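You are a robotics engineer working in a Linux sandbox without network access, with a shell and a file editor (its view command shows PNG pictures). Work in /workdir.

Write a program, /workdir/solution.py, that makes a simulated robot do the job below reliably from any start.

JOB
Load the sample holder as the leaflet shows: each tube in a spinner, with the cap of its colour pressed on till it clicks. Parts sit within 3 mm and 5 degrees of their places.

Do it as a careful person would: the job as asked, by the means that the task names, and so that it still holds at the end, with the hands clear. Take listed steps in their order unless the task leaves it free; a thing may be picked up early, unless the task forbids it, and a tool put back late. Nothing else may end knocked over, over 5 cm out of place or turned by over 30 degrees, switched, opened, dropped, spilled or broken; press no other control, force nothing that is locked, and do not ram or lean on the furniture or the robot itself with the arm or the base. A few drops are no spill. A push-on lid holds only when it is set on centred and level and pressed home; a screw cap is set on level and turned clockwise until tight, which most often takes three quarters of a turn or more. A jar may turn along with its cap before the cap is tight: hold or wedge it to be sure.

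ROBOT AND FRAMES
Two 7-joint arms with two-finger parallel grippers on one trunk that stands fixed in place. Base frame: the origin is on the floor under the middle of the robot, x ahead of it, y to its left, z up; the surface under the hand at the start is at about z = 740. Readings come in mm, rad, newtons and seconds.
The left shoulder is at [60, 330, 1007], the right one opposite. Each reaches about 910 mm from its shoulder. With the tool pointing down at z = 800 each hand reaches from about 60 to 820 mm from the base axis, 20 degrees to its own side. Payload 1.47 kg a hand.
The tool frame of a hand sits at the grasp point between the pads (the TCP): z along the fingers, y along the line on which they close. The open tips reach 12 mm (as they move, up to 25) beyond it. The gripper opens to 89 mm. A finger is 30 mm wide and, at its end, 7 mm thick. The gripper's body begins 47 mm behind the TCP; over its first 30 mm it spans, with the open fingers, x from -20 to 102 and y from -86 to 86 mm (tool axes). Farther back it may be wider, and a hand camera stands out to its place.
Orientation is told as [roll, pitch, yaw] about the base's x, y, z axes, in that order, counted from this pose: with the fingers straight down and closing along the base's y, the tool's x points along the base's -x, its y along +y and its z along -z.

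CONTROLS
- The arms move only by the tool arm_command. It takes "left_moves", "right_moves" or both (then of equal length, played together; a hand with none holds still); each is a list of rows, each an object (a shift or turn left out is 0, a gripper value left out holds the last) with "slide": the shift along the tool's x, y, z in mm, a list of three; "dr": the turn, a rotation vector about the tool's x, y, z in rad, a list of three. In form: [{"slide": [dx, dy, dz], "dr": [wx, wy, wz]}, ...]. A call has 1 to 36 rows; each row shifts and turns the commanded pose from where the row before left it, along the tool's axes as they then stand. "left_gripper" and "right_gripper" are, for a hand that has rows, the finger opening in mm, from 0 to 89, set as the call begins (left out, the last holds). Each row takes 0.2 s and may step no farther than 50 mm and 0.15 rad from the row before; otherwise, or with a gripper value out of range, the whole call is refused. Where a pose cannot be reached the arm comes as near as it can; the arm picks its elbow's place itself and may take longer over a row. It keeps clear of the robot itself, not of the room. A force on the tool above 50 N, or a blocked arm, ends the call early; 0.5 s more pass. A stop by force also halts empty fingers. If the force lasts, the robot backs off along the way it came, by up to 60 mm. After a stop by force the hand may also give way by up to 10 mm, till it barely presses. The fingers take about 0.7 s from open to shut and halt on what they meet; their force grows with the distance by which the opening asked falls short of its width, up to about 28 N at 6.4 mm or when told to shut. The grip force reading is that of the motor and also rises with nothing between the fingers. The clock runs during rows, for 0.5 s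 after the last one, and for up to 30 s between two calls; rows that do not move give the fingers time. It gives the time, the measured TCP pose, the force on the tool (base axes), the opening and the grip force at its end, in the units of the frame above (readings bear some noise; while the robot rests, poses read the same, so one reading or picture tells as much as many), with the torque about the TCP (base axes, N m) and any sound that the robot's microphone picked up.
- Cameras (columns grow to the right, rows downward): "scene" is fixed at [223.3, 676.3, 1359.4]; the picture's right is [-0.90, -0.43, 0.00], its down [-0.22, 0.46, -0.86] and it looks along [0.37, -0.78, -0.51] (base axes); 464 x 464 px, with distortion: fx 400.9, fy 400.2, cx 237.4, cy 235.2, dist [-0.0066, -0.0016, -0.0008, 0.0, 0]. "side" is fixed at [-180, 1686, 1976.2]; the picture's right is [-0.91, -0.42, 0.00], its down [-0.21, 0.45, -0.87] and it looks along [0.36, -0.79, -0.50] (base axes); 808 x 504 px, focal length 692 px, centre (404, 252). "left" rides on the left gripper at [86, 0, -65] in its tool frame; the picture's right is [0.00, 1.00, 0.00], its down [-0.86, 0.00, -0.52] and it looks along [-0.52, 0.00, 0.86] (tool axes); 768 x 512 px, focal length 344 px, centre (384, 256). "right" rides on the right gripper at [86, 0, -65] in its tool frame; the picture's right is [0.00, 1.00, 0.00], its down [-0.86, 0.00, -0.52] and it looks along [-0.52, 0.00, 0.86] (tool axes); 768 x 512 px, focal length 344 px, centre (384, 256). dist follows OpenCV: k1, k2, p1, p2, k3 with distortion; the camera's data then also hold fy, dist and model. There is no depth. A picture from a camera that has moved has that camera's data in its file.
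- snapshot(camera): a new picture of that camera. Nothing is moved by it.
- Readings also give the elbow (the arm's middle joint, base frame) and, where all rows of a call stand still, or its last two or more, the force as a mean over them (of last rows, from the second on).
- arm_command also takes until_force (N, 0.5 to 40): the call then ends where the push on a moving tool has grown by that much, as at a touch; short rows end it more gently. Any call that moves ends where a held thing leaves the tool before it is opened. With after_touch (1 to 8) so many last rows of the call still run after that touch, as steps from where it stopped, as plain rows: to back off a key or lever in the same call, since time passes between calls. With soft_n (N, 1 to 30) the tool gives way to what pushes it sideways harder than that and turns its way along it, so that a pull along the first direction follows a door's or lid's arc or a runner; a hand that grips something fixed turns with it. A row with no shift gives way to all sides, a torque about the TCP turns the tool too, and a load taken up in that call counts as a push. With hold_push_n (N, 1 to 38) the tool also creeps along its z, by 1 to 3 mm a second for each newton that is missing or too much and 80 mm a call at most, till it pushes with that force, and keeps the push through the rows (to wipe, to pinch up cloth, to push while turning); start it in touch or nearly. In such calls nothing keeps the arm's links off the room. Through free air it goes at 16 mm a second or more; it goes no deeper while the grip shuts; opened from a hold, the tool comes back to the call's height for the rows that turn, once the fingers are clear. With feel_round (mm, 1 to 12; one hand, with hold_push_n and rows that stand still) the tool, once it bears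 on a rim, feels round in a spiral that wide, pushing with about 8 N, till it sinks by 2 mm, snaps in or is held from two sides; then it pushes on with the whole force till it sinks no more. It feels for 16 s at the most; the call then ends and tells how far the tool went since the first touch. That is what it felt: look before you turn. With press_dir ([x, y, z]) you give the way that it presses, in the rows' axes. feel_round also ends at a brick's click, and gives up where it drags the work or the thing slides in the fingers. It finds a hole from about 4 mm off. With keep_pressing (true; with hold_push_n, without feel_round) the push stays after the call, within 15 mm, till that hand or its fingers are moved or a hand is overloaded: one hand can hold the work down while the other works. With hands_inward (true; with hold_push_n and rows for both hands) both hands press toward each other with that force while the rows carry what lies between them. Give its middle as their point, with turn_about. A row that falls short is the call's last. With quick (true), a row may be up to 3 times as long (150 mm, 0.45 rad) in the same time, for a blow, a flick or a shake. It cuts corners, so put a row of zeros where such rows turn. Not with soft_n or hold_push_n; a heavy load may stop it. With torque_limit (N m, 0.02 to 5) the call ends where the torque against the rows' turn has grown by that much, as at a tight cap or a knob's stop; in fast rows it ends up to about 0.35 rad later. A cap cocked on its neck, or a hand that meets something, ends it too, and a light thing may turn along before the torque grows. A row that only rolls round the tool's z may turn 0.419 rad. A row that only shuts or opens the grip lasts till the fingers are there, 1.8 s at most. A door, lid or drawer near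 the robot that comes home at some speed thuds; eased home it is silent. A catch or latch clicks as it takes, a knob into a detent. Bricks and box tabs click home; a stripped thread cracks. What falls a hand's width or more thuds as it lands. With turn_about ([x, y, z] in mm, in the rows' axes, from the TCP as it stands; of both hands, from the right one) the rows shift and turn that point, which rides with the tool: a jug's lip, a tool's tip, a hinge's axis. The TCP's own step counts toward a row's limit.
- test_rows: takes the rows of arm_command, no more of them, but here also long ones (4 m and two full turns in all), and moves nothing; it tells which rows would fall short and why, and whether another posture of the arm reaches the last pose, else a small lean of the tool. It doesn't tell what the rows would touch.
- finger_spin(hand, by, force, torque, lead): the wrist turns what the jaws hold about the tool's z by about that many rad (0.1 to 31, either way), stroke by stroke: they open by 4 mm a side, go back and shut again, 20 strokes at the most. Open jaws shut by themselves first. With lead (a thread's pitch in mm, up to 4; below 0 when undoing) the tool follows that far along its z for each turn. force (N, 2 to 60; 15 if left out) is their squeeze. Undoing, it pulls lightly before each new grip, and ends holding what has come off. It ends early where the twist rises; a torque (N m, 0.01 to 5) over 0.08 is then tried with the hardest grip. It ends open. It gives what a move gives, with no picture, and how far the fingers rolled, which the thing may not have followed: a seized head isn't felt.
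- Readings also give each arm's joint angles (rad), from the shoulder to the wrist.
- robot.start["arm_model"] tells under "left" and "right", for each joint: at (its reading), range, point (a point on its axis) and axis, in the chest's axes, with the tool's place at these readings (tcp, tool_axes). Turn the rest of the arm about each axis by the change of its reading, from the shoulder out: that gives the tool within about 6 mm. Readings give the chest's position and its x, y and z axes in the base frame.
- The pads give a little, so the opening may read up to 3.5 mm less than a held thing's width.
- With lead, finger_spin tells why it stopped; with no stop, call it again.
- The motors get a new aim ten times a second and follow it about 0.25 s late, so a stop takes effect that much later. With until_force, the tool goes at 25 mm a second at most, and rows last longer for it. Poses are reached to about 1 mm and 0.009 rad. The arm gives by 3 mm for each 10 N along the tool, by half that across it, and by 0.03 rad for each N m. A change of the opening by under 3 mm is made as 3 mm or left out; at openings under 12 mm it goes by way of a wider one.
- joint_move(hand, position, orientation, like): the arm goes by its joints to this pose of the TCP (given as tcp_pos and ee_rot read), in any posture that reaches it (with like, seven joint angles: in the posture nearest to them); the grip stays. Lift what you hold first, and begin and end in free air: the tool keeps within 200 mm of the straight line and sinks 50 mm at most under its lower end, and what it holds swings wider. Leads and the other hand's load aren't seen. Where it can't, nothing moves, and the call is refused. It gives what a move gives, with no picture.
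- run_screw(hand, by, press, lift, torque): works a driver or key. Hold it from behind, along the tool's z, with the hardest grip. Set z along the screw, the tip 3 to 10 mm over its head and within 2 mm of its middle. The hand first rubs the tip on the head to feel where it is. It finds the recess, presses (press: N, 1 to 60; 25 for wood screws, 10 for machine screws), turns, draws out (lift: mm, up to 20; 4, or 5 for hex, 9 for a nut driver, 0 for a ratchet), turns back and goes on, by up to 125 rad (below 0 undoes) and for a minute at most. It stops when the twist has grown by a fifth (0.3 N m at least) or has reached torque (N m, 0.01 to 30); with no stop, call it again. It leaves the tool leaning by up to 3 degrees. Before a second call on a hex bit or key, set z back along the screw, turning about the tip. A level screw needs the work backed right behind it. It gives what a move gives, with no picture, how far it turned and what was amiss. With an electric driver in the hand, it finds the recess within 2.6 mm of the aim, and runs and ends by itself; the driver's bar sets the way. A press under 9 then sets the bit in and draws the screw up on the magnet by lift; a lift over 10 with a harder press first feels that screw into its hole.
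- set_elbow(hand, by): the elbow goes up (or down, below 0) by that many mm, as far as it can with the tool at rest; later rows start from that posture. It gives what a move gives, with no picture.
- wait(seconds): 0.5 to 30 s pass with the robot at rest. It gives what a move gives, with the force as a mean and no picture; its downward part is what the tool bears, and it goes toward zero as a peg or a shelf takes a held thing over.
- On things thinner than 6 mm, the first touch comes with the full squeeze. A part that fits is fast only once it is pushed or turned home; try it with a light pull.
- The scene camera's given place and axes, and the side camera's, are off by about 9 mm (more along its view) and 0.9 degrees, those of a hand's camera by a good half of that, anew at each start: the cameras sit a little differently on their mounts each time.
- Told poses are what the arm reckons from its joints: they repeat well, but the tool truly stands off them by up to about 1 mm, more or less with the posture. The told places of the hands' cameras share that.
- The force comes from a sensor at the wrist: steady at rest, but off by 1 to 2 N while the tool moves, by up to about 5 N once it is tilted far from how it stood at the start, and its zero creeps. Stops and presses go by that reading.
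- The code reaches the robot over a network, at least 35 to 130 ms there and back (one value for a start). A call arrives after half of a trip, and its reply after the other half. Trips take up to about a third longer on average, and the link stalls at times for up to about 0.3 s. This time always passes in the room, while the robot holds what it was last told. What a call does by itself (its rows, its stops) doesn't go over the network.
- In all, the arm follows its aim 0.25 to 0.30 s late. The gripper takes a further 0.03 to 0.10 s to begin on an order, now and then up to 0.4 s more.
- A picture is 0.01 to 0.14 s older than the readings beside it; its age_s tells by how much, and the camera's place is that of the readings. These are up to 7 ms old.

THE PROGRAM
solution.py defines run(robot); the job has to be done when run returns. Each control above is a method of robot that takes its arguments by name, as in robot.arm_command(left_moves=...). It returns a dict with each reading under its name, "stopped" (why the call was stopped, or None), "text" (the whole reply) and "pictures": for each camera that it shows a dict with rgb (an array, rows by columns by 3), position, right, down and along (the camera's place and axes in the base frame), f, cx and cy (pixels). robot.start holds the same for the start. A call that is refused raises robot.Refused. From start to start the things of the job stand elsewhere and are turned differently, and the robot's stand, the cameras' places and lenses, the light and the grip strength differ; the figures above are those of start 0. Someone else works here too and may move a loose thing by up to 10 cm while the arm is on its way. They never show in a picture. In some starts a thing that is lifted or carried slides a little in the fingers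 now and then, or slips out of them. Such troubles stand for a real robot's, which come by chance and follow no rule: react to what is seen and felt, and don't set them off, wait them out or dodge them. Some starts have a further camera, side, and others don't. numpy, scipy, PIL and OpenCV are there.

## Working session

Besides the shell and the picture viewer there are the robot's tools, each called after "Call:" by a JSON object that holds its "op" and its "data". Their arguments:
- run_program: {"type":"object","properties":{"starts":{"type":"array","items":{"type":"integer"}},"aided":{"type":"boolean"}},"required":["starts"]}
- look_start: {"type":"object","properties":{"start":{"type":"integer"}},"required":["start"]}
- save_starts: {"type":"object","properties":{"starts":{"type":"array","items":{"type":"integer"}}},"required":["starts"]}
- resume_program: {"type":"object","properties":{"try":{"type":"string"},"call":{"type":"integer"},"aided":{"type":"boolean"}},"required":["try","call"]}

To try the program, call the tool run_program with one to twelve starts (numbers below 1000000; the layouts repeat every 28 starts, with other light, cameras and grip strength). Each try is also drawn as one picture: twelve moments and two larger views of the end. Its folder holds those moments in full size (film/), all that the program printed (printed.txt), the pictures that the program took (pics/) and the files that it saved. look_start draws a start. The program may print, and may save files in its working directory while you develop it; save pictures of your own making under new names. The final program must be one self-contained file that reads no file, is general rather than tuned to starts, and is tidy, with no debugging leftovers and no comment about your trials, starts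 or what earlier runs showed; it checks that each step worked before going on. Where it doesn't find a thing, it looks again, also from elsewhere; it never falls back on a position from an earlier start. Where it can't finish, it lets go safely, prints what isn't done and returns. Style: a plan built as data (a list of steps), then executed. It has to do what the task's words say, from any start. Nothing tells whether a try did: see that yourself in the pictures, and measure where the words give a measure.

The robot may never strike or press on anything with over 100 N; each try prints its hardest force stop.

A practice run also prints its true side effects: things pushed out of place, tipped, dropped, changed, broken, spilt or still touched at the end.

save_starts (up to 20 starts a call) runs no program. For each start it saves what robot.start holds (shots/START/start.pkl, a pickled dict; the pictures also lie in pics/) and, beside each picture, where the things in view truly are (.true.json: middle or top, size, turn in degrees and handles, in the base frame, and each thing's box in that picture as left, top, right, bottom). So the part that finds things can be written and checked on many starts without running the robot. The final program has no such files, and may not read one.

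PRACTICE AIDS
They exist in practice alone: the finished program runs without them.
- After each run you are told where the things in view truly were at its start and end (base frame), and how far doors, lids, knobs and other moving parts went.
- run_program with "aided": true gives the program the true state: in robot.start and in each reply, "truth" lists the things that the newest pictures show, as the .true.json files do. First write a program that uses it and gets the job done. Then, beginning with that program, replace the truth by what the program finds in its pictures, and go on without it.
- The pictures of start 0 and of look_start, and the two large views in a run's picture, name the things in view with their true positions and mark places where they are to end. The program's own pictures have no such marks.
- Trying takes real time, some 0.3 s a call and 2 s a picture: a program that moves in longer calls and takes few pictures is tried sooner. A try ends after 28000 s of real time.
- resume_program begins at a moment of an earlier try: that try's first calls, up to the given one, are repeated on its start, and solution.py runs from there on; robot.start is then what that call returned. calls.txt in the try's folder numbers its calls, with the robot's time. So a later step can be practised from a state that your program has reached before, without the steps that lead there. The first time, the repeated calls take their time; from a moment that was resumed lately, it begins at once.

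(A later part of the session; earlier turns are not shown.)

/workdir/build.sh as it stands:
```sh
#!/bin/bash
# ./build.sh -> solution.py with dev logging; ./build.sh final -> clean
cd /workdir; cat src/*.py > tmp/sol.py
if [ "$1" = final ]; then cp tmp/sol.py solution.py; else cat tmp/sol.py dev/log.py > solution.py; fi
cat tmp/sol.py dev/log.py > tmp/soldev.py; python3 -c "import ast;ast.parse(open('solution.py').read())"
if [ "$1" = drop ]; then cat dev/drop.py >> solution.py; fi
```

```bash
cd /workdir && cat src/40*.py
```

```text
# Choosing grips and paths

BATCH = 100     # poses that are tested against the solids at a time


def side_of(hand):
    return 1 if hand == "left" else -1


def carried_spheres(held):
    """Spheres that fill a part."""
    rows = []
    for radius, low, high in BODIES[held.kind]:
        heights = np.linspace(low + 0.8 * radius, high - 0.8 * radius, int((high - low) / radius) + 1)
        rows += [(*held.at(height), radius) for height in heights]
    return np.array(rows)


def hand_spheres(gap, held=None):
    """Fingers, palm with some room to spare, and the held part, in the tool frame."""
    return np.vstack([finger_spheres(gap), PALM_SPHERES + [0, 0, 0, 5]] + ([carried_spheres(held)] if held else []))


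def placed(spheres, pos, rot):
    """Centres [pose, sphere] and radii of tool-frame spheres at the poses."""
    return pos[:, None] + spheres[:, :3] @ np.swapaxes(rot, 1, 2), spheres[:, 3]


def arm_spheres(kinematics, postures):
    """Centres [posture, sphere] and radii that fill the arm from the shoulder to the wrist."""
    _, tool, points, axes = kinematics.forward(postures)
    outward = np.sign(kinematics.shoulder[1])
    elbow, wrist = points[:, 3], points[:, 5]
    bulge = elbow + 85 * outward * axes[:, 3]
    centres = [(points[:, 1] + elbow) / 2, elbow, bulge, 0.7 * bulge + 0.3 * wrist, 0.35 * bulge + 0.65 * wrist,
               wrist + 35 * axes[:, 5], wrist - 35 * axes[:, 5], points[:, 6] - 60 * tool[:, :, 2],
               points[:, 6] - 110 * tool[:, :, 2]]
    return np.stack(centres, 1), np.array([65, 62, 58, 60, 60, 62, 62, 58, 58.0])


def clearances(centres, radii, solids, far=25.0):
    """Room [pose, solid] between the spheres and each solid, counted up to far."""
    room = np.full((len(centres), len(solids)), far)
    middles = np.array([solid.centre for solid in solids])[:, None]
    sizes = np.array([np.abs(solid.axes) @ solid.half for solid in solids])[:, None] + radii[:, None] + far
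    for first in range(0, len(centres), BATCH):
        batch = centres[first:first + BATCH]
        close = ((batch.min(0) < middles + sizes) & (batch.max(0) > middles - sizes)).all(2)
        for column in np.flatnonzero(close.any(1)):
            distances = solids[column].distance(batch[:, close[column]]) - radii[close[column]]
            room[first:first + BATCH, column] = distances.min(1, initial=far)
    return room


def crowding(room):
    """The cost of coming that close to things; infinite for a collision."""
    cost = (np.maximum(0, 9 - room) / 6) ** 2 + 3 * np.maximum(0, 1.5 - room)
    return np.where(room.min(-1) > -1, cost.sum(-1), np.inf)


def aligned(part, pos, rot):
    """The part as seen from the tool frame."""
    return replace(part, foot=(part.foot - pos) @ rot, axis=part.axis @ rot)


@dataclass
class Stop:
    """A tool pose at which the fingers shut or open, and the hovering pose from which it is reached."""

    pos: np.ndarray
    rot: np.ndarray
    lift: np.ndarray
    posture: np.ndarray


@dataclass
class Carry:
    """One hand's way of taking a part and leaving it as result."""

    cost: float
    hand: str
    width: float
    pick: Stop
    place: Stop
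    result: Part


class Planner:
    """Chooses grips and paths that keep hand, arm and held part clear of what the scene holds."""

    PLAY = 8.0                  # by which the fingers open wider than the part
    YAWS = np.arange(-180, 180, 15)
    PITCHES = (-45, -35, -25, -15, 0, 15, 25, 35, 45, 55)
    OFFSETS = (0, -5, 5, -9, 9)     # of the part from the middle of the pads
    RISES = (0, 4, 7, 8.5)      # a shallow grip with the pads' corners gets a part out of a nook
    LOADING_PITCHES = (-46, 1)  # at which the hand's camera sees past the held part
    FOOT_IN_VIEW = -39          # below this pitch the camera does not see how a held tube has swung
    CAP_TURN = 70               # a cap that is turned this far tips over by itself
    PAD_HEIGHT = {"spinner": 31.0, "tube": 155.0, "cap": 2.0}
    GRIP_POINT = {"spinner": 41.0, "tube": 164.0, "cap": 7.5}
    HOVER = 60.0

    def __init__(self, start):
        self.kinematics = {hand: Kinematics(start, hand) for hand in HANDS}
        self.tried = []         # the picks so far; a part that is still there is better taken another way
        self.parked = {}
        for hand, kinematics in self.kinematics.items():
            pos, rot = np.array([300, 330 * side_of(hand), TABLE_HEIGHT + 320]), tool_axes(30 * side_of(hand), 0)
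            self.parked[hand] = Stop(pos, rot, np.zeros(3), kinematics.tucked(pos, rot))

    def surroundings(self, scene, hand):
        """Table, right wall, trunk, the neighbouring station and the other arm where it waits."""
        room = Fixture(scene.table * UP, np.eye(3))
        other = HANDS[1 - HANDS.index(hand)]
        waiting = self.parked[other]
        centres, radii = arm_spheres(self.kinematics[other], waiting.posture)
        return [room.box([150, -2000, -500], [2000, 2000, 0]),
                room.box([-900, scene.wall - 500, -900], [2000, scene.wall, 2000]),
                room.box([-300, -170, -900], [130, 170, 2000]),
                room.box([450, NEXT_STATION, 0], [2000, 2000, 130]),
                room.box([800, NEXT_STATION, 0], [2000, 2000, 300]),
                Solid(waiting.pos + 100 * UP, np.eye(3), np.full(3, 130.0), True),
                *(Solid(centre, np.eye(3), np.full(3, size + 20), True) for centre, size in zip(centres[0], radii))]

    def grips(self, part, firm):
        """Tool poses around the part with their cost, for each width; a firm grip is one that can load it."""
        rises = (0,) if firm else self.RISES
        if abs(part.axis[2]) > 0.9:
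            low = part.foot[2] + self.PAD_HEIGHT[part.kind] if part.axis[2] > 0 else part.at(part.length)[2] + 2
            ways = [(2 * part.radius, self.YAWS, part.at(self.GRIP_POINT[part.kind]), low, 0.0)]
        else:
            heading = np.degrees(np.arctan2(part.axis[1], part.axis[0]))
            point = part.at(self.GRIP_POINT[part.kind])
            low = point[2] - min(part.radius - 1.5, 8)
            ways = [(2 * part.radius, heading + np.array([0, 180]), point, low, 0.0)]
            if part.kind != "tube":
                ways.append((part.length, heading + np.array([90, 270]), part.middle, low, 2.0))
            elif not firm:
                ways = [(2 * part.radius, heading + np.array([0, 180]), point, point[2] - 3.5, 0.0)
                        for point in part.at(np.array([55.0, 90.0, 130.0]))]
        for width, yaws, point, low, cost in ways:
            yaw, pitch, offset, rise = np.array(list(itertools.product(yaws, self.PITCHES, self.OFFSETS, rises))).T
            rot, tip = tool_axes(yaw, pitch), finger_tip(width)
            pos = point - (rot @ np.stack([offset, 0 * offset, 0 * offset + tip - 15], -1)[..., None])[..., 0]
            pos[:, 2] = low + rise - tip * rot[:, 2, 2] + 15 * np.abs(rot[:, 2, 0])
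            bite = self.bite(part, pos, rot, tip)
            keep = bite >= 4
            cost = (cost + np.abs(offset) / 9 + rise / 8 + np.abs(pitch + 12) / 50
                    + np.maximum(0, min(18, 0.7 * part.length) - bite) / 4)
            yield width, pos[keep], rot[keep], cost[keep]

    @staticmethod
    def bite(part, pos, rot, tip):
        """Over what length the pads bear on the part's thickest section."""
        line = (part.at(np.arange(BODIES[part.kind][-1][1] + 0.5, part.length)) - pos[:, None]) @ rot
        return ((np.abs(line[..., 0]) < 15) & (line[..., 2] < tip) & (line[..., 2] > tip - 40)).sum(1)

    def hand_cost(self, pos, rot, lift, gap, solids):
        """The cost of moving the open hand in a straight line between each pose and its hovering pose."""
        spheres = hand_spheres(gap)
        room = clearances(*placed(spheres, pos, rot), solids)
        for share in (1, 0.2, 0.45, 0.7):
            free = room.min(1) > -1
            raised = placed(spheres, (pos + share * lift)[free], rot[free])
            room[free] = np.minimum(room[free], clearances(*raised, solids))
        return crowding(room)

    def arm_cost(self, hand, pos, rot, lift, solids):
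        """The cost of the best posture for each hovering pose from which the arm gets down to the pose."""
        kinematics = self.kinematics[hand]
        upper, usable = kinematics.solve(pos + lift, rot)
        poses = np.nonzero(usable)[0]
        lower, reached = kinematics.follow(upper[usable], pos[poses], rot[poses])
        ends = (upper[usable], lower)
        room = np.minimum(*(clearances(*arm_spheres(kinematics, postures), solids) for postures in ends))
        effort = np.maximum(*map(kinematics.strain, ends)) + 0.3 * crowding(room)
        cost = np.full(usable.shape, np.inf)
        cost[usable] = np.where(reached & kinematics.usable(lower) & (room.min(1) > 0), effort, np.inf)
        return cost.min(1), upper[np.arange(len(pos)), cost.argmin(1)]

    def stops(self, hand, width, pos, rot, lift, cost, scene, solids):
        """The reachable ones of these poses with their whole cost, the cheapest first."""
        around, keep = self.surroundings(scene, hand), np.isfinite(cost)
        keep[keep] = np.isfinite(self.hand_cost(pos[keep], rot[keep], lift[keep], width + self.PLAY, around))
        if not keep.any():
            return []
        pos, rot, lift = pos[keep], rot[keep], lift[keep]
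        strain, postures = self.arm_cost(hand, pos, rot, lift, solids + around)
        cost = cost[keep] + strain
        return [(cost[i], Stop(pos[i], rot[i], lift[i], postures[i])) for i in np.argsort(cost) if np.isfinite(cost[i])]

    def picks(self, part, scene, solids, firm=True):
        """For each hand and width, the ways to take the part and lift it out from between its neighbours."""
        spheres = carried_spheres(part)
        resting = clearances(spheres[None, :, :3], spheres[:, 3], solids)
        for width, pos, rot, cost in self.grips(part, firm):
            lift = np.tile(self.HOVER * UP, (len(pos), 1))
            if resting.min() > -4 and part.kind != "tube":
                lift = np.vstack([lift, self.HOVER * unit(0.3 * UP - rot[:, :, 2])])
                pos, rot, cost = np.vstack([pos, pos]), np.vstack([rot, rot]), np.concatenate([cost, cost + 0.2])
            for share in (0.1, 0.3, 0.6, 1):
                room = clearances(spheres[:, :3] + share * lift[:, None], spheres[:, 3], solids)
                cost = cost + np.maximum(0, np.minimum(resting, 3) - room).sum(1) / 2
            for pick in self.tried:
                turned = np.linalg.norm(turn_between(pick.rot, rot), axis=1)
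                cost = cost + 4 * np.maximum(0, 1 - turned - np.linalg.norm(pos - pick.pos, axis=1) / 30)
            cost = cost + self.hand_cost(pos, rot, lift, width + self.PLAY, solids)
            pitch = np.round(pitch_of(rot))
            rank = np.zeros(len(cost))
            for value in np.unique(pitch):
                rank[pitch == value] = cost[pitch == value].argsort().argsort()
            cost[rank > 70] = np.inf
            for hand in HANDS:
                yield hand, width, self.stops(hand, width, pos, rot, lift, cost, scene, solids)

    def places(self, hand, width, part, pick, result, lift, scene, solids):
        """The ways to leave the part, gripped as in pick, as result turned to any heading, with their cost."""
        spins = level_frame(np.radians(self.YAWS)[:, None])
        across = pick.rot[:, 1]
        tipping = turn(np.arctan2(np.cross(part.axis, result.axis) @ across, part.axis @ result.axis) * across)
        rot = spins @ tipping @ pick.rot
        pos = result.middle + spins @ tipping @ (pick.pos - part.middle)
        lift = np.tile(lift * UP, (len(pos), 1))
        cost = self.hand_cost(pos, rot, lift, width + self.PLAY, solids)
        if abs(result.axis[2]) < 0.7:
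            cost += 2 * np.abs((spins @ result.axis)[:, 0] - 0.3)      # lying crosswise, it is easy to turn
            spheres = carried_spheres(result.moved(-result.middle))
            cost += crowding(clearances(*placed(spheres, result.middle[None], spins), solids) - 15)
        stops = self.stops(hand, width, pos, rot, lift, cost, scene, solids)
        return sorted(((cost + 0.2 * np.linalg.norm(stop.posture - pick.posture), stop) for cost, stop in stops),
                      key=lambda entry: entry[0])

    def is_passable(self, part, carry, scene, solids):
        """Whether there is a path to the part, and on with it to its place."""
        hand, pick = carry.hand, carry.pick
        solids = solids + self.surroundings(scene, hand)
        legs = ((self.parked[hand], pick, hand_spheres(carry.width + self.PLAY)),
                (pick, carry.place, hand_spheres(carry.width, aligned(part, pick.pos, pick.rot))))
        return all(self.route(hand, start.posture, goal.posture, spheres, solids) for start, goal, spheres in legs)

    def best_carry(self, part, scene, solids, outcomes, firm=True):
        """The cheapest carry; outcomes(hand, pick) lists what a pick can lead to, as (cost, result, lift)."""
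        options = [(cost + extra, hand, width, pick, result, lift)
                   for hand, width, picks in self.picks(part, scene, solids, firm)
                   for cost, pick in picks for extra, result, lift in outcomes(hand, pick)]
        best, tried = None, Counter()
        for cost, hand, width, pick, result, lift in sorted(options, key=lambda option: option[0]):
            if best and cost >= best.cost:
                break
            sort = (hand, width, round(pitch_of(pick.rot)), round(result.tilt / 10), *np.round(result.middle[:2]))
            tried[sort] += 1
            if tried[sort] > 2:
                continue
            for more, place in self.places(hand, width, part, pick, result, lift, scene, solids)[:2]:
                left = aligned(part, pick.pos, pick.rot).moved(place.pos, place.rot)
                carry = Carry(cost + more, hand, width, pick, place, left)
                if (not best or carry.cost < best.cost) and self.is_passable(part, carry, scene, solids):
                    best = carry
        return best

    def loading(self, part, home, scene, solids):
        """How to bring the part straight to its home, or None."""
        lift = max(MOUTH_HEIGHT[part.kind] - HOME_HEIGHT[part.kind] + LOOK_HEIGHT, 45)
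        lowest, highest = self.LOADING_PITCHES

        def outcomes(_hand, pick):
            ahead, across, along = part.axis @ pick.rot
            pitch = np.degrees(np.arctan2(ahead, -along))
            blind = part.kind == "tube" and pitch < self.FOOT_IN_VIEW
            suits = abs(across) < 0.15 and lowest < pitch < highest and not (blind and part.tilt > 20)
            return [(3.0 * blind, home, lift)] if suits else []

        return self.best_carry(part, scene, solids, outcomes) if part.tilt < 20 or part.kind == "tube" else None

    def regrip(self, part, scene, solids):
        """How to grip a part that stays in its slot, or None."""
        carries = [Carry(cost, hand, width, pick, pick, part) for hand, width, picks in self.picks(part, scene, solids)
                   for cost, pick in picks if pick.lift[2] > self.HOVER - 1]
        return min(carries, key=lambda carry: carry.cost, default=None)

    def free_spot(self, hand, scene):
        """Where there is most room on the table in front of this hand."""
        grid = table_grid(scene.table, 15, (400, -300), (560, 300)).reshape(-1, 3)
        room = clearances(grid[:, None] + 10 * UP, np.zeros(1), scene.solids(), far=90).min(1)
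        return grid[np.argmax(room - 0.2 * np.linalg.norm(grid[:, :2] - [440, 70 * side_of(hand)], axis=1))]

    def staging(self, part, scene):
        """How to set the part down on the free table, nearer to upright if that can be done, or None."""
        if part.kind == "tube" and part.tilt < 60:
            return None
        spots = {hand: self.free_spot(hand, scene) for hand in HANDS}

        def outcomes(hand, pick):
            across = pick.rot[:, 1]
            swing = np.radians(self.CAP_TURN if part.kind == "cap" else 90)
            options = []
            for angle in (0,) if part.kind == "tube" else (0, -swing, swing):
                tipping = turn(angle * across)
                axis, rot = tipping @ part.axis, tipping @ pick.rot
                if angle and (axis[2] < part.axis[2] + 0.4 or abs(pitch_of(rot)) > 62):
                    continue
                result = replace(part, foot=spots[hand] - part.length / 2 * axis, axis=axis)
                foot = min(solid.centre[2] - solid.half[2] * abs(axis[2]) - solid.half[0] * np.hypot(*axis[:2])
                           for solid in result.solids())
                pad = (result.middle + tipping @ (pick.pos - part.middle) + 25 * rot[:, 2])[2] - 15 * abs(rot[2, 0])
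                fall = max(0, foot - pad + 1.5)
                if fall < 9:
                    idle = 6 * (part.tilt > 20 and not angle)
                    options.append((idle + fall / 3, result.moved((scene.table - foot + fall) * UP), self.HOVER))
            return options

        return self.best_carry(part, scene, scene.solids(without=[part]), outcomes, firm=False)

    def route(self, hand, start, goal, spheres, solids):
        """Postures from start to goal between which the joints can move evenly without touching anything, or None."""
        kinematics = self.kinematics[hand]

        def room_at(postures):
            pos, rot, _, _ = kinematics.forward(postures)
            return pos, np.minimum(clearances(*placed(spheres, pos, rot), solids).min(1),
                                   clearances(*arm_spheres(kinematics, postures), solids).min(1) + 25)

        def are_clear(postures):
            pos, room = room_at(postures)
            needed = (end_room - 3 + 0.15 * np.linalg.norm(pos[:, None] - end_pos, axis=2)).min(1)
            return room > np.minimum(needed, 22)

        def is_free(a, b):
            count = int(np.abs((b - a) * [1, 1, 1, 1, 0.5, 0.5, 0.25]).max() / 0.02) + 3
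            return are_clear(np.linspace(a, b, count)).all()

        end_pos, end_room = room_at(np.array([start, goal]))
        if is_free(start, goal):
            return [start, goal]
        detours = np.vstack([self.detours(hand, start), self.detours(hand, goal)])
        nodes = np.vstack([start, goal, detours[are_clear(detours)]])
        excess = np.maximum(0, kinematics.forward(nodes)[0][:, 2] - end_pos[:, 2].max())
        queue, done = [(0.0, 0.0, [0])], set()
        while queue:
            _, cost, path = heapq.heappop(queue)
            if path[-1] in done or (len(path) > 1 and not is_free(nodes[path[-2]], nodes[path[-1]])):
                continue
            if path[-1] == 1:
                return list(nodes[path])
            done.add(path[-1])
            for index in set(range(len(nodes))) - done:
                so_far = cost + np.linalg.norm(nodes[index] - nodes[path[-1]]) + 0.15 + excess[index] / 300
                heapq.heappush(queue, (so_far + np.linalg.norm(goal - nodes[index]), so_far, path + [index]))
        return None

    def detours(self, hand, posture):
        """Postures in which the tool is raised and drawn back, or leans outward to get higher at full reach."""
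        kinematics = self.kinematics[hand]
        (pos,), (rot,), _, _ = kinematics.forward(posture)
        back = unit(np.append(np.array([330, 200 * side_of(hand)]) - pos[:2], 0))
        ways = [(up, pull, 0) for up in (0, 30, 70, 120, 190) for pull in (0, 20, 70, 170)][1:]
        ways += [(up, 0, lean) for up in (70, 120, 190) for lean in (0.15, 0.35)]
        up, pull, lean = np.array(ways).T[..., None]
        postures, reached = kinematics.follow(np.tile(posture, (len(ways), 1)), pos + up * UP + pull * back,
                                              turn(lean * np.cross(UP, back)) @ rot, keep_twist=True, rounds=14)
        return postures[reached & kinematics.usable(postures, spare=0.03)]
```

```bash
cd /workdir && cat src/60*.py
```

```text
# The job

# Poses of the left hand from which the table is surveyed: x, y, height over the table, yaw, pitch.
VIEWS = ((430, 200, 300, 10, 0), (510, 70, 270, 0, -5), (570, 30, 290, 90, 0), (500, 200, 300, 180, 30),
         (640, 250, 300, 180, 32), (660, 50, 300, 180, 38), (580, 170, 290, 270, 0), (450, 220, 310, 150, 10))
FULL_GAP = 88.8
EASY, AWKWARD = 2.5, 7.0        # costs of a carry
TOUCH = 4.0                     # newtons
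PRESSES = (16, 24, 32)
# Where an opening is felt for: ahead of the aim and across the jaws.
PROBES = ((0, 0), (-2, 0), (2, 0), (-1, 1.8), (-1, -1.8), (-4, 0), (1, 1.8), (1, -1.8), (4, 0), (-3, 1.8), (-3, -1.8))


class Job:
    """The actions of which the plan is made, and what they share."""

    def __init__(self, robot):
        self.planner = Planner(robot.start)
        self.arms = {hand: Arm(robot, hand, self.planner) for hand in HANDS}
        self.scene = None
        self.nearest_wall = robot.start["right_elbow"][1] - 120
        self.scene_holds = False    # nothing unexpected has happened since the last survey
        self.untouched = False      # no part has been handled since the last survey
        self.cleared = set()
        self.pressed = set()
        self.surveys = 0

    # Looking

    def tour(self, arm):
        """Pictures of the table from all sides; each tour stands a little elsewhere."""
        side, kinematics, pictures = side_of(arm.hand), self.planner.kinematics[arm.hand], []
        offset = (0, -25, 15)[self.surveys % 3] * np.array([1, -1, 0])
        arm.set_gap(FULL_GAP)
        for x, y, height, yaw, pitch in VIEWS:
            pos, rot = np.array([x, side * y, TABLE_HEIGHT + height]) + offset, tool_axes(side * yaw, pitch)
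            arm.swing(pos, rot, kinematics.tucked(pos, rot))
            pictures.append(arm.look())
        parked = self.planner.parked[arm.hand]
        arm.swing(parked.pos, parked.rot, parked.posture)
        return pictures

    def first_scene(self, pictures):
        """Calibrates both cameras and finds what does not move: the table, the holder and the wall."""
        mounts, holder = calibrate(pictures, TABLE_HEIGHT)
        for hand, arm in self.arms.items():
            own = [picture for picture in pictures if picture.hand == hand]
            arm.mount, arm.gains = mounts[hand], colour_gains(own)
            for picture in own:
                picture.correct(arm.mount, arm.gains)
        if abs(holder.origin[2] - TABLE_HEIGHT) < 2:
            holder.origin[2] = TABLE_HEIGHT
        table = holder.origin[2]
        return Scene(table, holder, wall=find_wall(pictures, table) or self.nearest_wall)

    def survey(self):
        """Looks over the table with both hands and builds the scene anew from the pictures."""
        self.park(but=None if self.scene else "right")
        pictures = self.tour(self.arms["right"]) + self.tour(self.arms["left"])
        self.surveys += 1
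        scene = self.scene = self.scene or self.first_scene(pictures)
        scene.board = find_plate(pictures, scene.table, BOARD_HALF) or scene.board
        scene.rack = find_plate(pictures, scene.table, RACK_HALF) or scene.rack
        if not scene.order:
            scene.leaflet = find_leaflet(pictures, scene.table)
            scene.order = scene.leaflet and read_leaflet(pictures, scene.leaflet)
            if not scene.order:
                raise Setback("the leaflet could not be read")
        read_parts(scene, pictures)
        self.scene_holds = self.untouched = True

    def park(self, but=None):
        """Draws the hands back to where they are out of each other's way."""
        for hand, arm in self.arms.items():
            parked = self.planner.parked[hand]
            if hand != but and self.scene:
                arm.travel(parked, self.scene)
            elif hand != but:
                arm.swing(parked.pos, parked.rot, parked.posture)

    # Taking and leaving a part

    def take(self, part, carry):
        """Checks from above that the part is still there, and grips it."""
        arm, scene, pick = self.arms[carry.hand], self.scene, carry.pick
        self.park(but=carry.hand)
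        arm.set_gap(carry.width + Planner.PLAY)
        arm.travel(pick, scene)
        picture = arm.look()
        seen, match = settle(part, [picture], scene.solids(without=[part]))
        shift = (seen.middle - part.middle) * [1, 1, 0]
        if match < 0.2 or np.linalg.norm(shift) > 5:
            raise Setback(f"the {part} is no longer where it was")
        for other in scene.loose:
            is_near = np.linalg.norm(other.middle - part.middle) < 170
            if is_near and has_gone(other, picture, scene.solids(without=[other])):
                raise Setback(f"the {other} is no longer where it was")
        self.untouched = False
        goal = pick.pos + shift
        arm.move(goal + pick.lift - arm.pos)
        arm.way_out, arm.origin = goal + pick.lift, carry
        self.planner.tried.append(pick)
        if arm.feel(goal - arm.pos, TOUCH):
            if np.linalg.norm(goal - arm.pos) > 4:
                raise Setback(f"the fingers met something on the way to the {part}")
            arm.move(1.5 * UP)
        arm.set_gap(0)
        if abs(arm.gap - carry.width + 0.5) > 2.5:
            raise Setback(f"the fingers shut to {arm.gap:.0f} mm, not on the {part}")
        scene.loose.remove(part)
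        seen, _ = gripped_part(seen, arm.look(), scene.solids())
        arm.held, arm.origin = aligned(seen, arm.pos, arm.rot), replace(carry, place=pick, result=seen)
        return arm

    @staticmethod
    def regard(arm):
        """Looks at the held part, which may have slid on the way. Returns the picture."""
        picture = arm.look()
        part, _ = held_part(arm.carried, picture)
        arm.held = aligned(part, arm.pos, arm.rot)
        return picture

    def set_down(self, arm, carry):
        """Leaves the held part as the carry's result."""
        arm.travel(carry.place, self.scene)
        arm.way_out, goal = arm.pos, carry.result
        if goal.kind == "tube" and goal.tilt < 20:
            self.regard(arm)
            self.present(arm, goal.at(SOCKET_DEPTH))
            if not self.enter(arm, goal.at(SOCKET_DEPTH)):
                raise Setback(f"the {goal} did not go back into its socket")
        way = goal.middle - arm.carried.middle
        if not arm.feel(way - 15 * unit(way), TOUCH):
            arm.feel(15 * unit(way), TOUCH, step=1.5)
        result = arm.carried
        if np.linalg.norm(result.middle - goal.middle) > 18:
            raise Setback(f"something is in the way of setting the {goal} down")
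        arm.let_go(carry.width + Planner.PLAY)
        return result

    def stage(self, part, carry):
        """Moves a part to the free table and sees how it came to rest."""
        arm = self.take(part, carry)
        arm.back_out()
        expected = self.set_down(arm, carry).at_rest(self.scene.table)
        picture, screens = arm.look(), self.scene.solids()
        seen, match = settle(expected, [picture], screens, reach=8)
        if match < 0.6:
            raise Setback(f"the {part} is not seen as it was set down")
        standing_cap = part.kind == "cap" and abs(seen.axis[2]) > 0.7
        self.scene.loose.append(right_way_up(seen, [picture], screens) if standing_cap else seen)

    # Putting a part into its slot

    def aim(self, arm, slot):
        """The middle of the opening that takes the held part in this slot, as the hand's camera sees it."""
        scene, kind = self.scene, arm.held.kind
        picture = self.regard(arm)
        if kind == "spinner":
            return ring_middle(picture, scene.holder, slot, scene.solids() + arm.carried.solids())
        below = KINDS[KINDS.index(kind) - 1]
        screens = scene.solids(without=[scene.loaded[below, slot]]) + arm.carried.solids()
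        base, _ = fit_part(scene.home(below, slot), [picture], [1.5, 1.5, 0.1, 0.4, 0.4, 0.4], screens, reach=3)
        return base.at(base.length)

    @staticmethod
    def present(arm, mouth):
        """Brings the held part upright to just over the opening."""
        rotvec = np.cross(arm.carried.axis, UP)
        if np.linalg.norm(rotvec) > 0.008:
            arm.move(mouth + 12 * UP - arm.carried.moved(0, turn(rotvec), arm.pos).foot, rotvec)
        arm.steer(mouth + 4 * UP)

    @staticmethod
    def enter(arm, mouth):
        """Lowers the held part into the opening; where it meets the rim, it tries again a little aside."""
        ahead, across = unit(np.cross(arm.rot[:, 1], UP)), arm.rot[:, 1]
        for along, aside in PROBES:
            if along or aside:
                arm.move(5 * UP)
                arm.steer(mouth + 4 * UP + along * ahead + aside * across)
            touched = arm.feel((mouth[2] - 9 - arm.carried.foot[2]) * UP, TOUCH, step=1.5)
            if touched and arm.held.kind == "spinner":
                arm.search_hole(8)
            if arm.carried.foot[2] < mouth[2] - 5:
                return True
        return False

    def sink(self, arm, home):
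        """Lowers a spinner or tube that has entered until it rests."""
        def height():
            return arm.carried.foot[2] - home.foot[2]

        touched = height() > 6 and arm.feel((5 - height()) * UP, TOUCH + 1)
        if not touched:
            arm.feel((-5 - height()) * UP, TOUCH, step=1.5)
        if height() > 3:
            arm.search_hole(8)
        if home.kind == "tube" and height() > 30:
            raise Setback(f"the {home} does not go down into its spinner")

    def click(self, arm):
        """Presses down, harder each time. Returns whether the cap snapped, or else bore the hardest press."""
        snaps, borne = arm.snaps, False
        for force in PRESSES:
            borne = arm.feel(-(1.5 * force + 8) * UP, force, step=1.5)
            if arm.snaps > snaps:
                return True
        return borne

    def seat(self, arm, slot, snaps):
        """Takes the held part the rest of its way, centres it over the slot, lets go and looks at it."""
        scene, part = self.scene, arm.held
        home = scene.home(part.kind, slot)
        if part.kind != "cap":
            self.sink(arm, home)
        elif arm.snaps > snaps or slot in self.pressed or self.click(arm):
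            self.pressed.add(slot)
        if part.kind != "spinner":
            arm.steer(arm.carried.foot + (home.at(home.length) - arm.carried.at(home.length)) * [1, 1, 0] + 0.5 * UP)
        arm.way_out = arm.pos + Planner.HOVER * UP
        arm.let_go(2 * part.radius + Planner.PLAY)
        arm.set_gap(50)
        seated = seated_part(scene, part.kind, slot, [arm.look()])
        if not seated or np.linalg.norm(seated.middle - home.middle) > 4.5:
            raise Setback(f"the {part} is not seen at its place in slot {slot + 1}")
        scene.loaded[part.kind, slot] = home

    def insert(self, part, slot, carry):
        """Brings a loose part to its slot and seats it."""
        self.pressed.discard(slot)
        arm = self.take(part, carry)
        arm.back_out()
        arm.travel(carry.place, self.scene)
        arm.way_out, snaps = arm.pos, arm.snaps
        mouth = self.aim(arm, slot)
        self.present(arm, mouth)
        if not self.enter(arm, mouth):
            raise Setback(f"the {part} did not go into slot {slot + 1}")
        self.seat(arm, slot, snaps)

    def reseat(self, slot):
        """Grips the topmost part in the slot once more, to press it home and set it straight."""
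        scene = self.scene
        stack = [scene.loaded[kind, slot] for kind in KINDS if (kind, slot) in scene.loaded]
        part = stack[-1]
        carry = self.planner.regrip(part, scene, scene.solids(without=stack))
        if not carry:
            raise Setback(f"the {part} in slot {slot + 1} cannot be reached")
        scene.loose.append(scene.loaded.pop((part.kind, slot)))
        arm = self.take(part, carry)
        try:
            self.seat(arm, slot, arm.snaps)
        finally:
            arm.held = None

    def is_home(self, kind, slot):
        part = self.scene and self.scene.loaded.get((kind, slot))
        return bool(part and np.linalg.norm(part.middle - self.scene.home(kind, slot).middle) < 2.4 and part.tilt < 4
                    and (kind != "cap" or slot in self.pressed))

    # The actions and goals of the steps

    def load(self, kind):
        """Loads the part of this kind that is easiest to get at; where there is none, makes one so."""
        scene, options = self.scene, []
        for slot in SLOTS:
            if (kind, slot) in scene.loaded and not self.is_home(kind, slot):
                return self.reseat(slot)
        for part in sorted((part for part in scene.loose if part.kind == kind), key=lambda part: part.foot[0]):
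            slot = scene.slot_for(part)
            if carry := self.planner.loading(part, scene.home(kind, slot), scene, scene.solids(without=[part])):
                options.append((carry.cost, part, slot, carry))
                if carry.cost < EASY:
                    break
        if options:
            return self.insert(*min(options, key=lambda option: option[0])[1:])
        if not self.make_room([part for part in scene.loose if part.kind == kind], np.inf):
            raise Setback(f"no {kind} that the hands can reach is in view")

    def make_room(self, parts, limit):
        """Moves one of these parts to the free table, or first one that stands in its way. Returns whether it did."""
        def easiest(candidates, most):
            carries = [(part, self.planner.staging(part, self.scene)) for part in candidates]
            return min(((part, carry) for part, carry in carries if carry and carry.cost < most),
                       key=lambda entry: entry[1].cost, default=None)

        choice = easiest(parts, limit)
        if not choice or choice[1].cost > AWKWARD:
            neighbours = [other for other in self.scene.loose if other.kind != "tube" and other not in parts
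                          and any(np.hypot(*(other.middle - part.middle)[:2]) < 70 for part in parts)]
            choice = easiest(neighbours, AWKWARD) or choice
        if choice:
            self.stage(*choice)
        return bool(choice)

    def is_hemmed_in(self, part):
        """Whether the part will be hard to load once the holder is as full as it will then be."""
        scene, slot = self.scene, self.scene.slot_for(part)
        homes = [scene.home(kind, other) for kind in KINDS[:KINDS.index(part.kind) + 1] for other in SLOTS
                 if (kind, other) != (part.kind, slot)]
        solids = scene.fixtures() + [solid for home in homes for solid in home.solids()]
        carry = self.planner.loading(part, scene.home(part.kind, slot), scene, solids)
        return not carry or carry.cost > AWKWARD

    def bring_out(self, kind):
        """Before parts of this kind fill the holder, moves one part that they would make hard to reach."""
        later = ("spinner", "cap") if kind == "spinner" else ("cap",)
        hemmed = [part for part in self.scene.loose if part.kind in later and self.is_hemmed_in(part)]
        if not self.make_room(hemmed, 2 * AWKWARD if kind == "spinner" else np.inf):
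            self.cleared.add(kind)

    def is_parked(self):
        return all(np.linalg.norm(arm.pos - self.planner.parked[hand].pos) < 30 for hand, arm in self.arms.items())

    def hands_are_free(self):
        return all(not arm.held and arm.way_out is None for arm in self.arms.values())

    def free_hands(self):
        """Backs out from between the things and puts back what is held, or else down where it is."""
        for arm in self.arms.values():
            if not arm.held and arm.way_out is not None:
                arm.set_gap(arm.origin.width + Planner.PLAY)
            arm.back_out()
            if arm.held and arm.origin.result:
                origin, arm.origin = arm.origin, replace(arm.origin, result=None)
                self.set_down(arm, origin)
            elif arm.held:
                arm.way_out = arm.pos
                for _ in range(4):
                    if arm.feel(-100 * UP, TOUCH):
                        break
                arm.let_go(arm.origin.width + Planner.PLAY)


# The plan

@dataclass(frozen=True)
class Step:
    """The action is repeated, up to tries times, for as long as the goal is not met."""

    title: str
    action: Callable
    goal: Callable
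    tries: int


def build_plan(job):
    """The steps in their order. The first two are taken up again after any setback."""
    def has_loaded(kind, count):
        return sum(job.is_home(kind, slot) for slot in SLOTS) >= count

    plan = [Step("free the hands", job.free_hands, job.hands_are_free, 30),
            Step("find the holder, the leaflet and the parts", job.survey, lambda: job.scene_holds, 25)]
    for kind in KINDS:
        if kind != "cap":
            plan.append(Step(f"bring out what the {kind}s would hem in", partial(job.bring_out, kind),
                             partial(job.cleared.__contains__, kind), 12))
        for count in range(1, len(SLOTS) + 1):
            plan.append(Step(f"load {kind} {count} of {len(SLOTS)}", partial(job.load, kind),
                             partial(has_loaded, kind, count), 10))
    return plan + [Step("check the loaded holder", job.survey, lambda: job.untouched, 4)]


def execute(plan, job):
    """Works at the first step whose goal is not met, until there is none or it has used up its tries."""
    tries = Counter()
    while (step := next((step for step in plan if not step.goal()), None)) and tries[step] < step.tries:
        tries[step] += 1
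        try:
            step.action()
        except Setback as setback:
            print(f"{step.title}: {setback}")
            job.scene_holds = False


def run(robot):
    job = Job(robot)
    plan = build_plan(job)
    execute(plan, job)
    execute([plan[0], Step("draw the hands back", job.park, job.is_parked, 3)], job)
    undone = [step.title for step in plan if not step.goal()]
    print("not done: " + "; ".join(undone) if undone else "done: the holder is loaded")
```

```bash
cd /workdir && cp -r src tmp/src_023 && ./build.sh final && python3 dev/lint.py; wc -l solution.py; grep -nE "open\(|pickle|truth|log\.txt|imwrite|\.save\(|print\(" solution.py; md5sum solution.py
```

```text
unused run 1813
unused local outcomes _hand
nodoc ['run', '__init__', '__init__', '__init__', '__init__', '__init__', 'outcomes']
1819 solution.py
1809:            print(f"{step.title}: {setback}")
1819:    print("not done: " + "; ".join(undone) if undone else "done: the holder is loaded")
fdbf40849ac2136a9d681cecc96f6e90  solution.py
```

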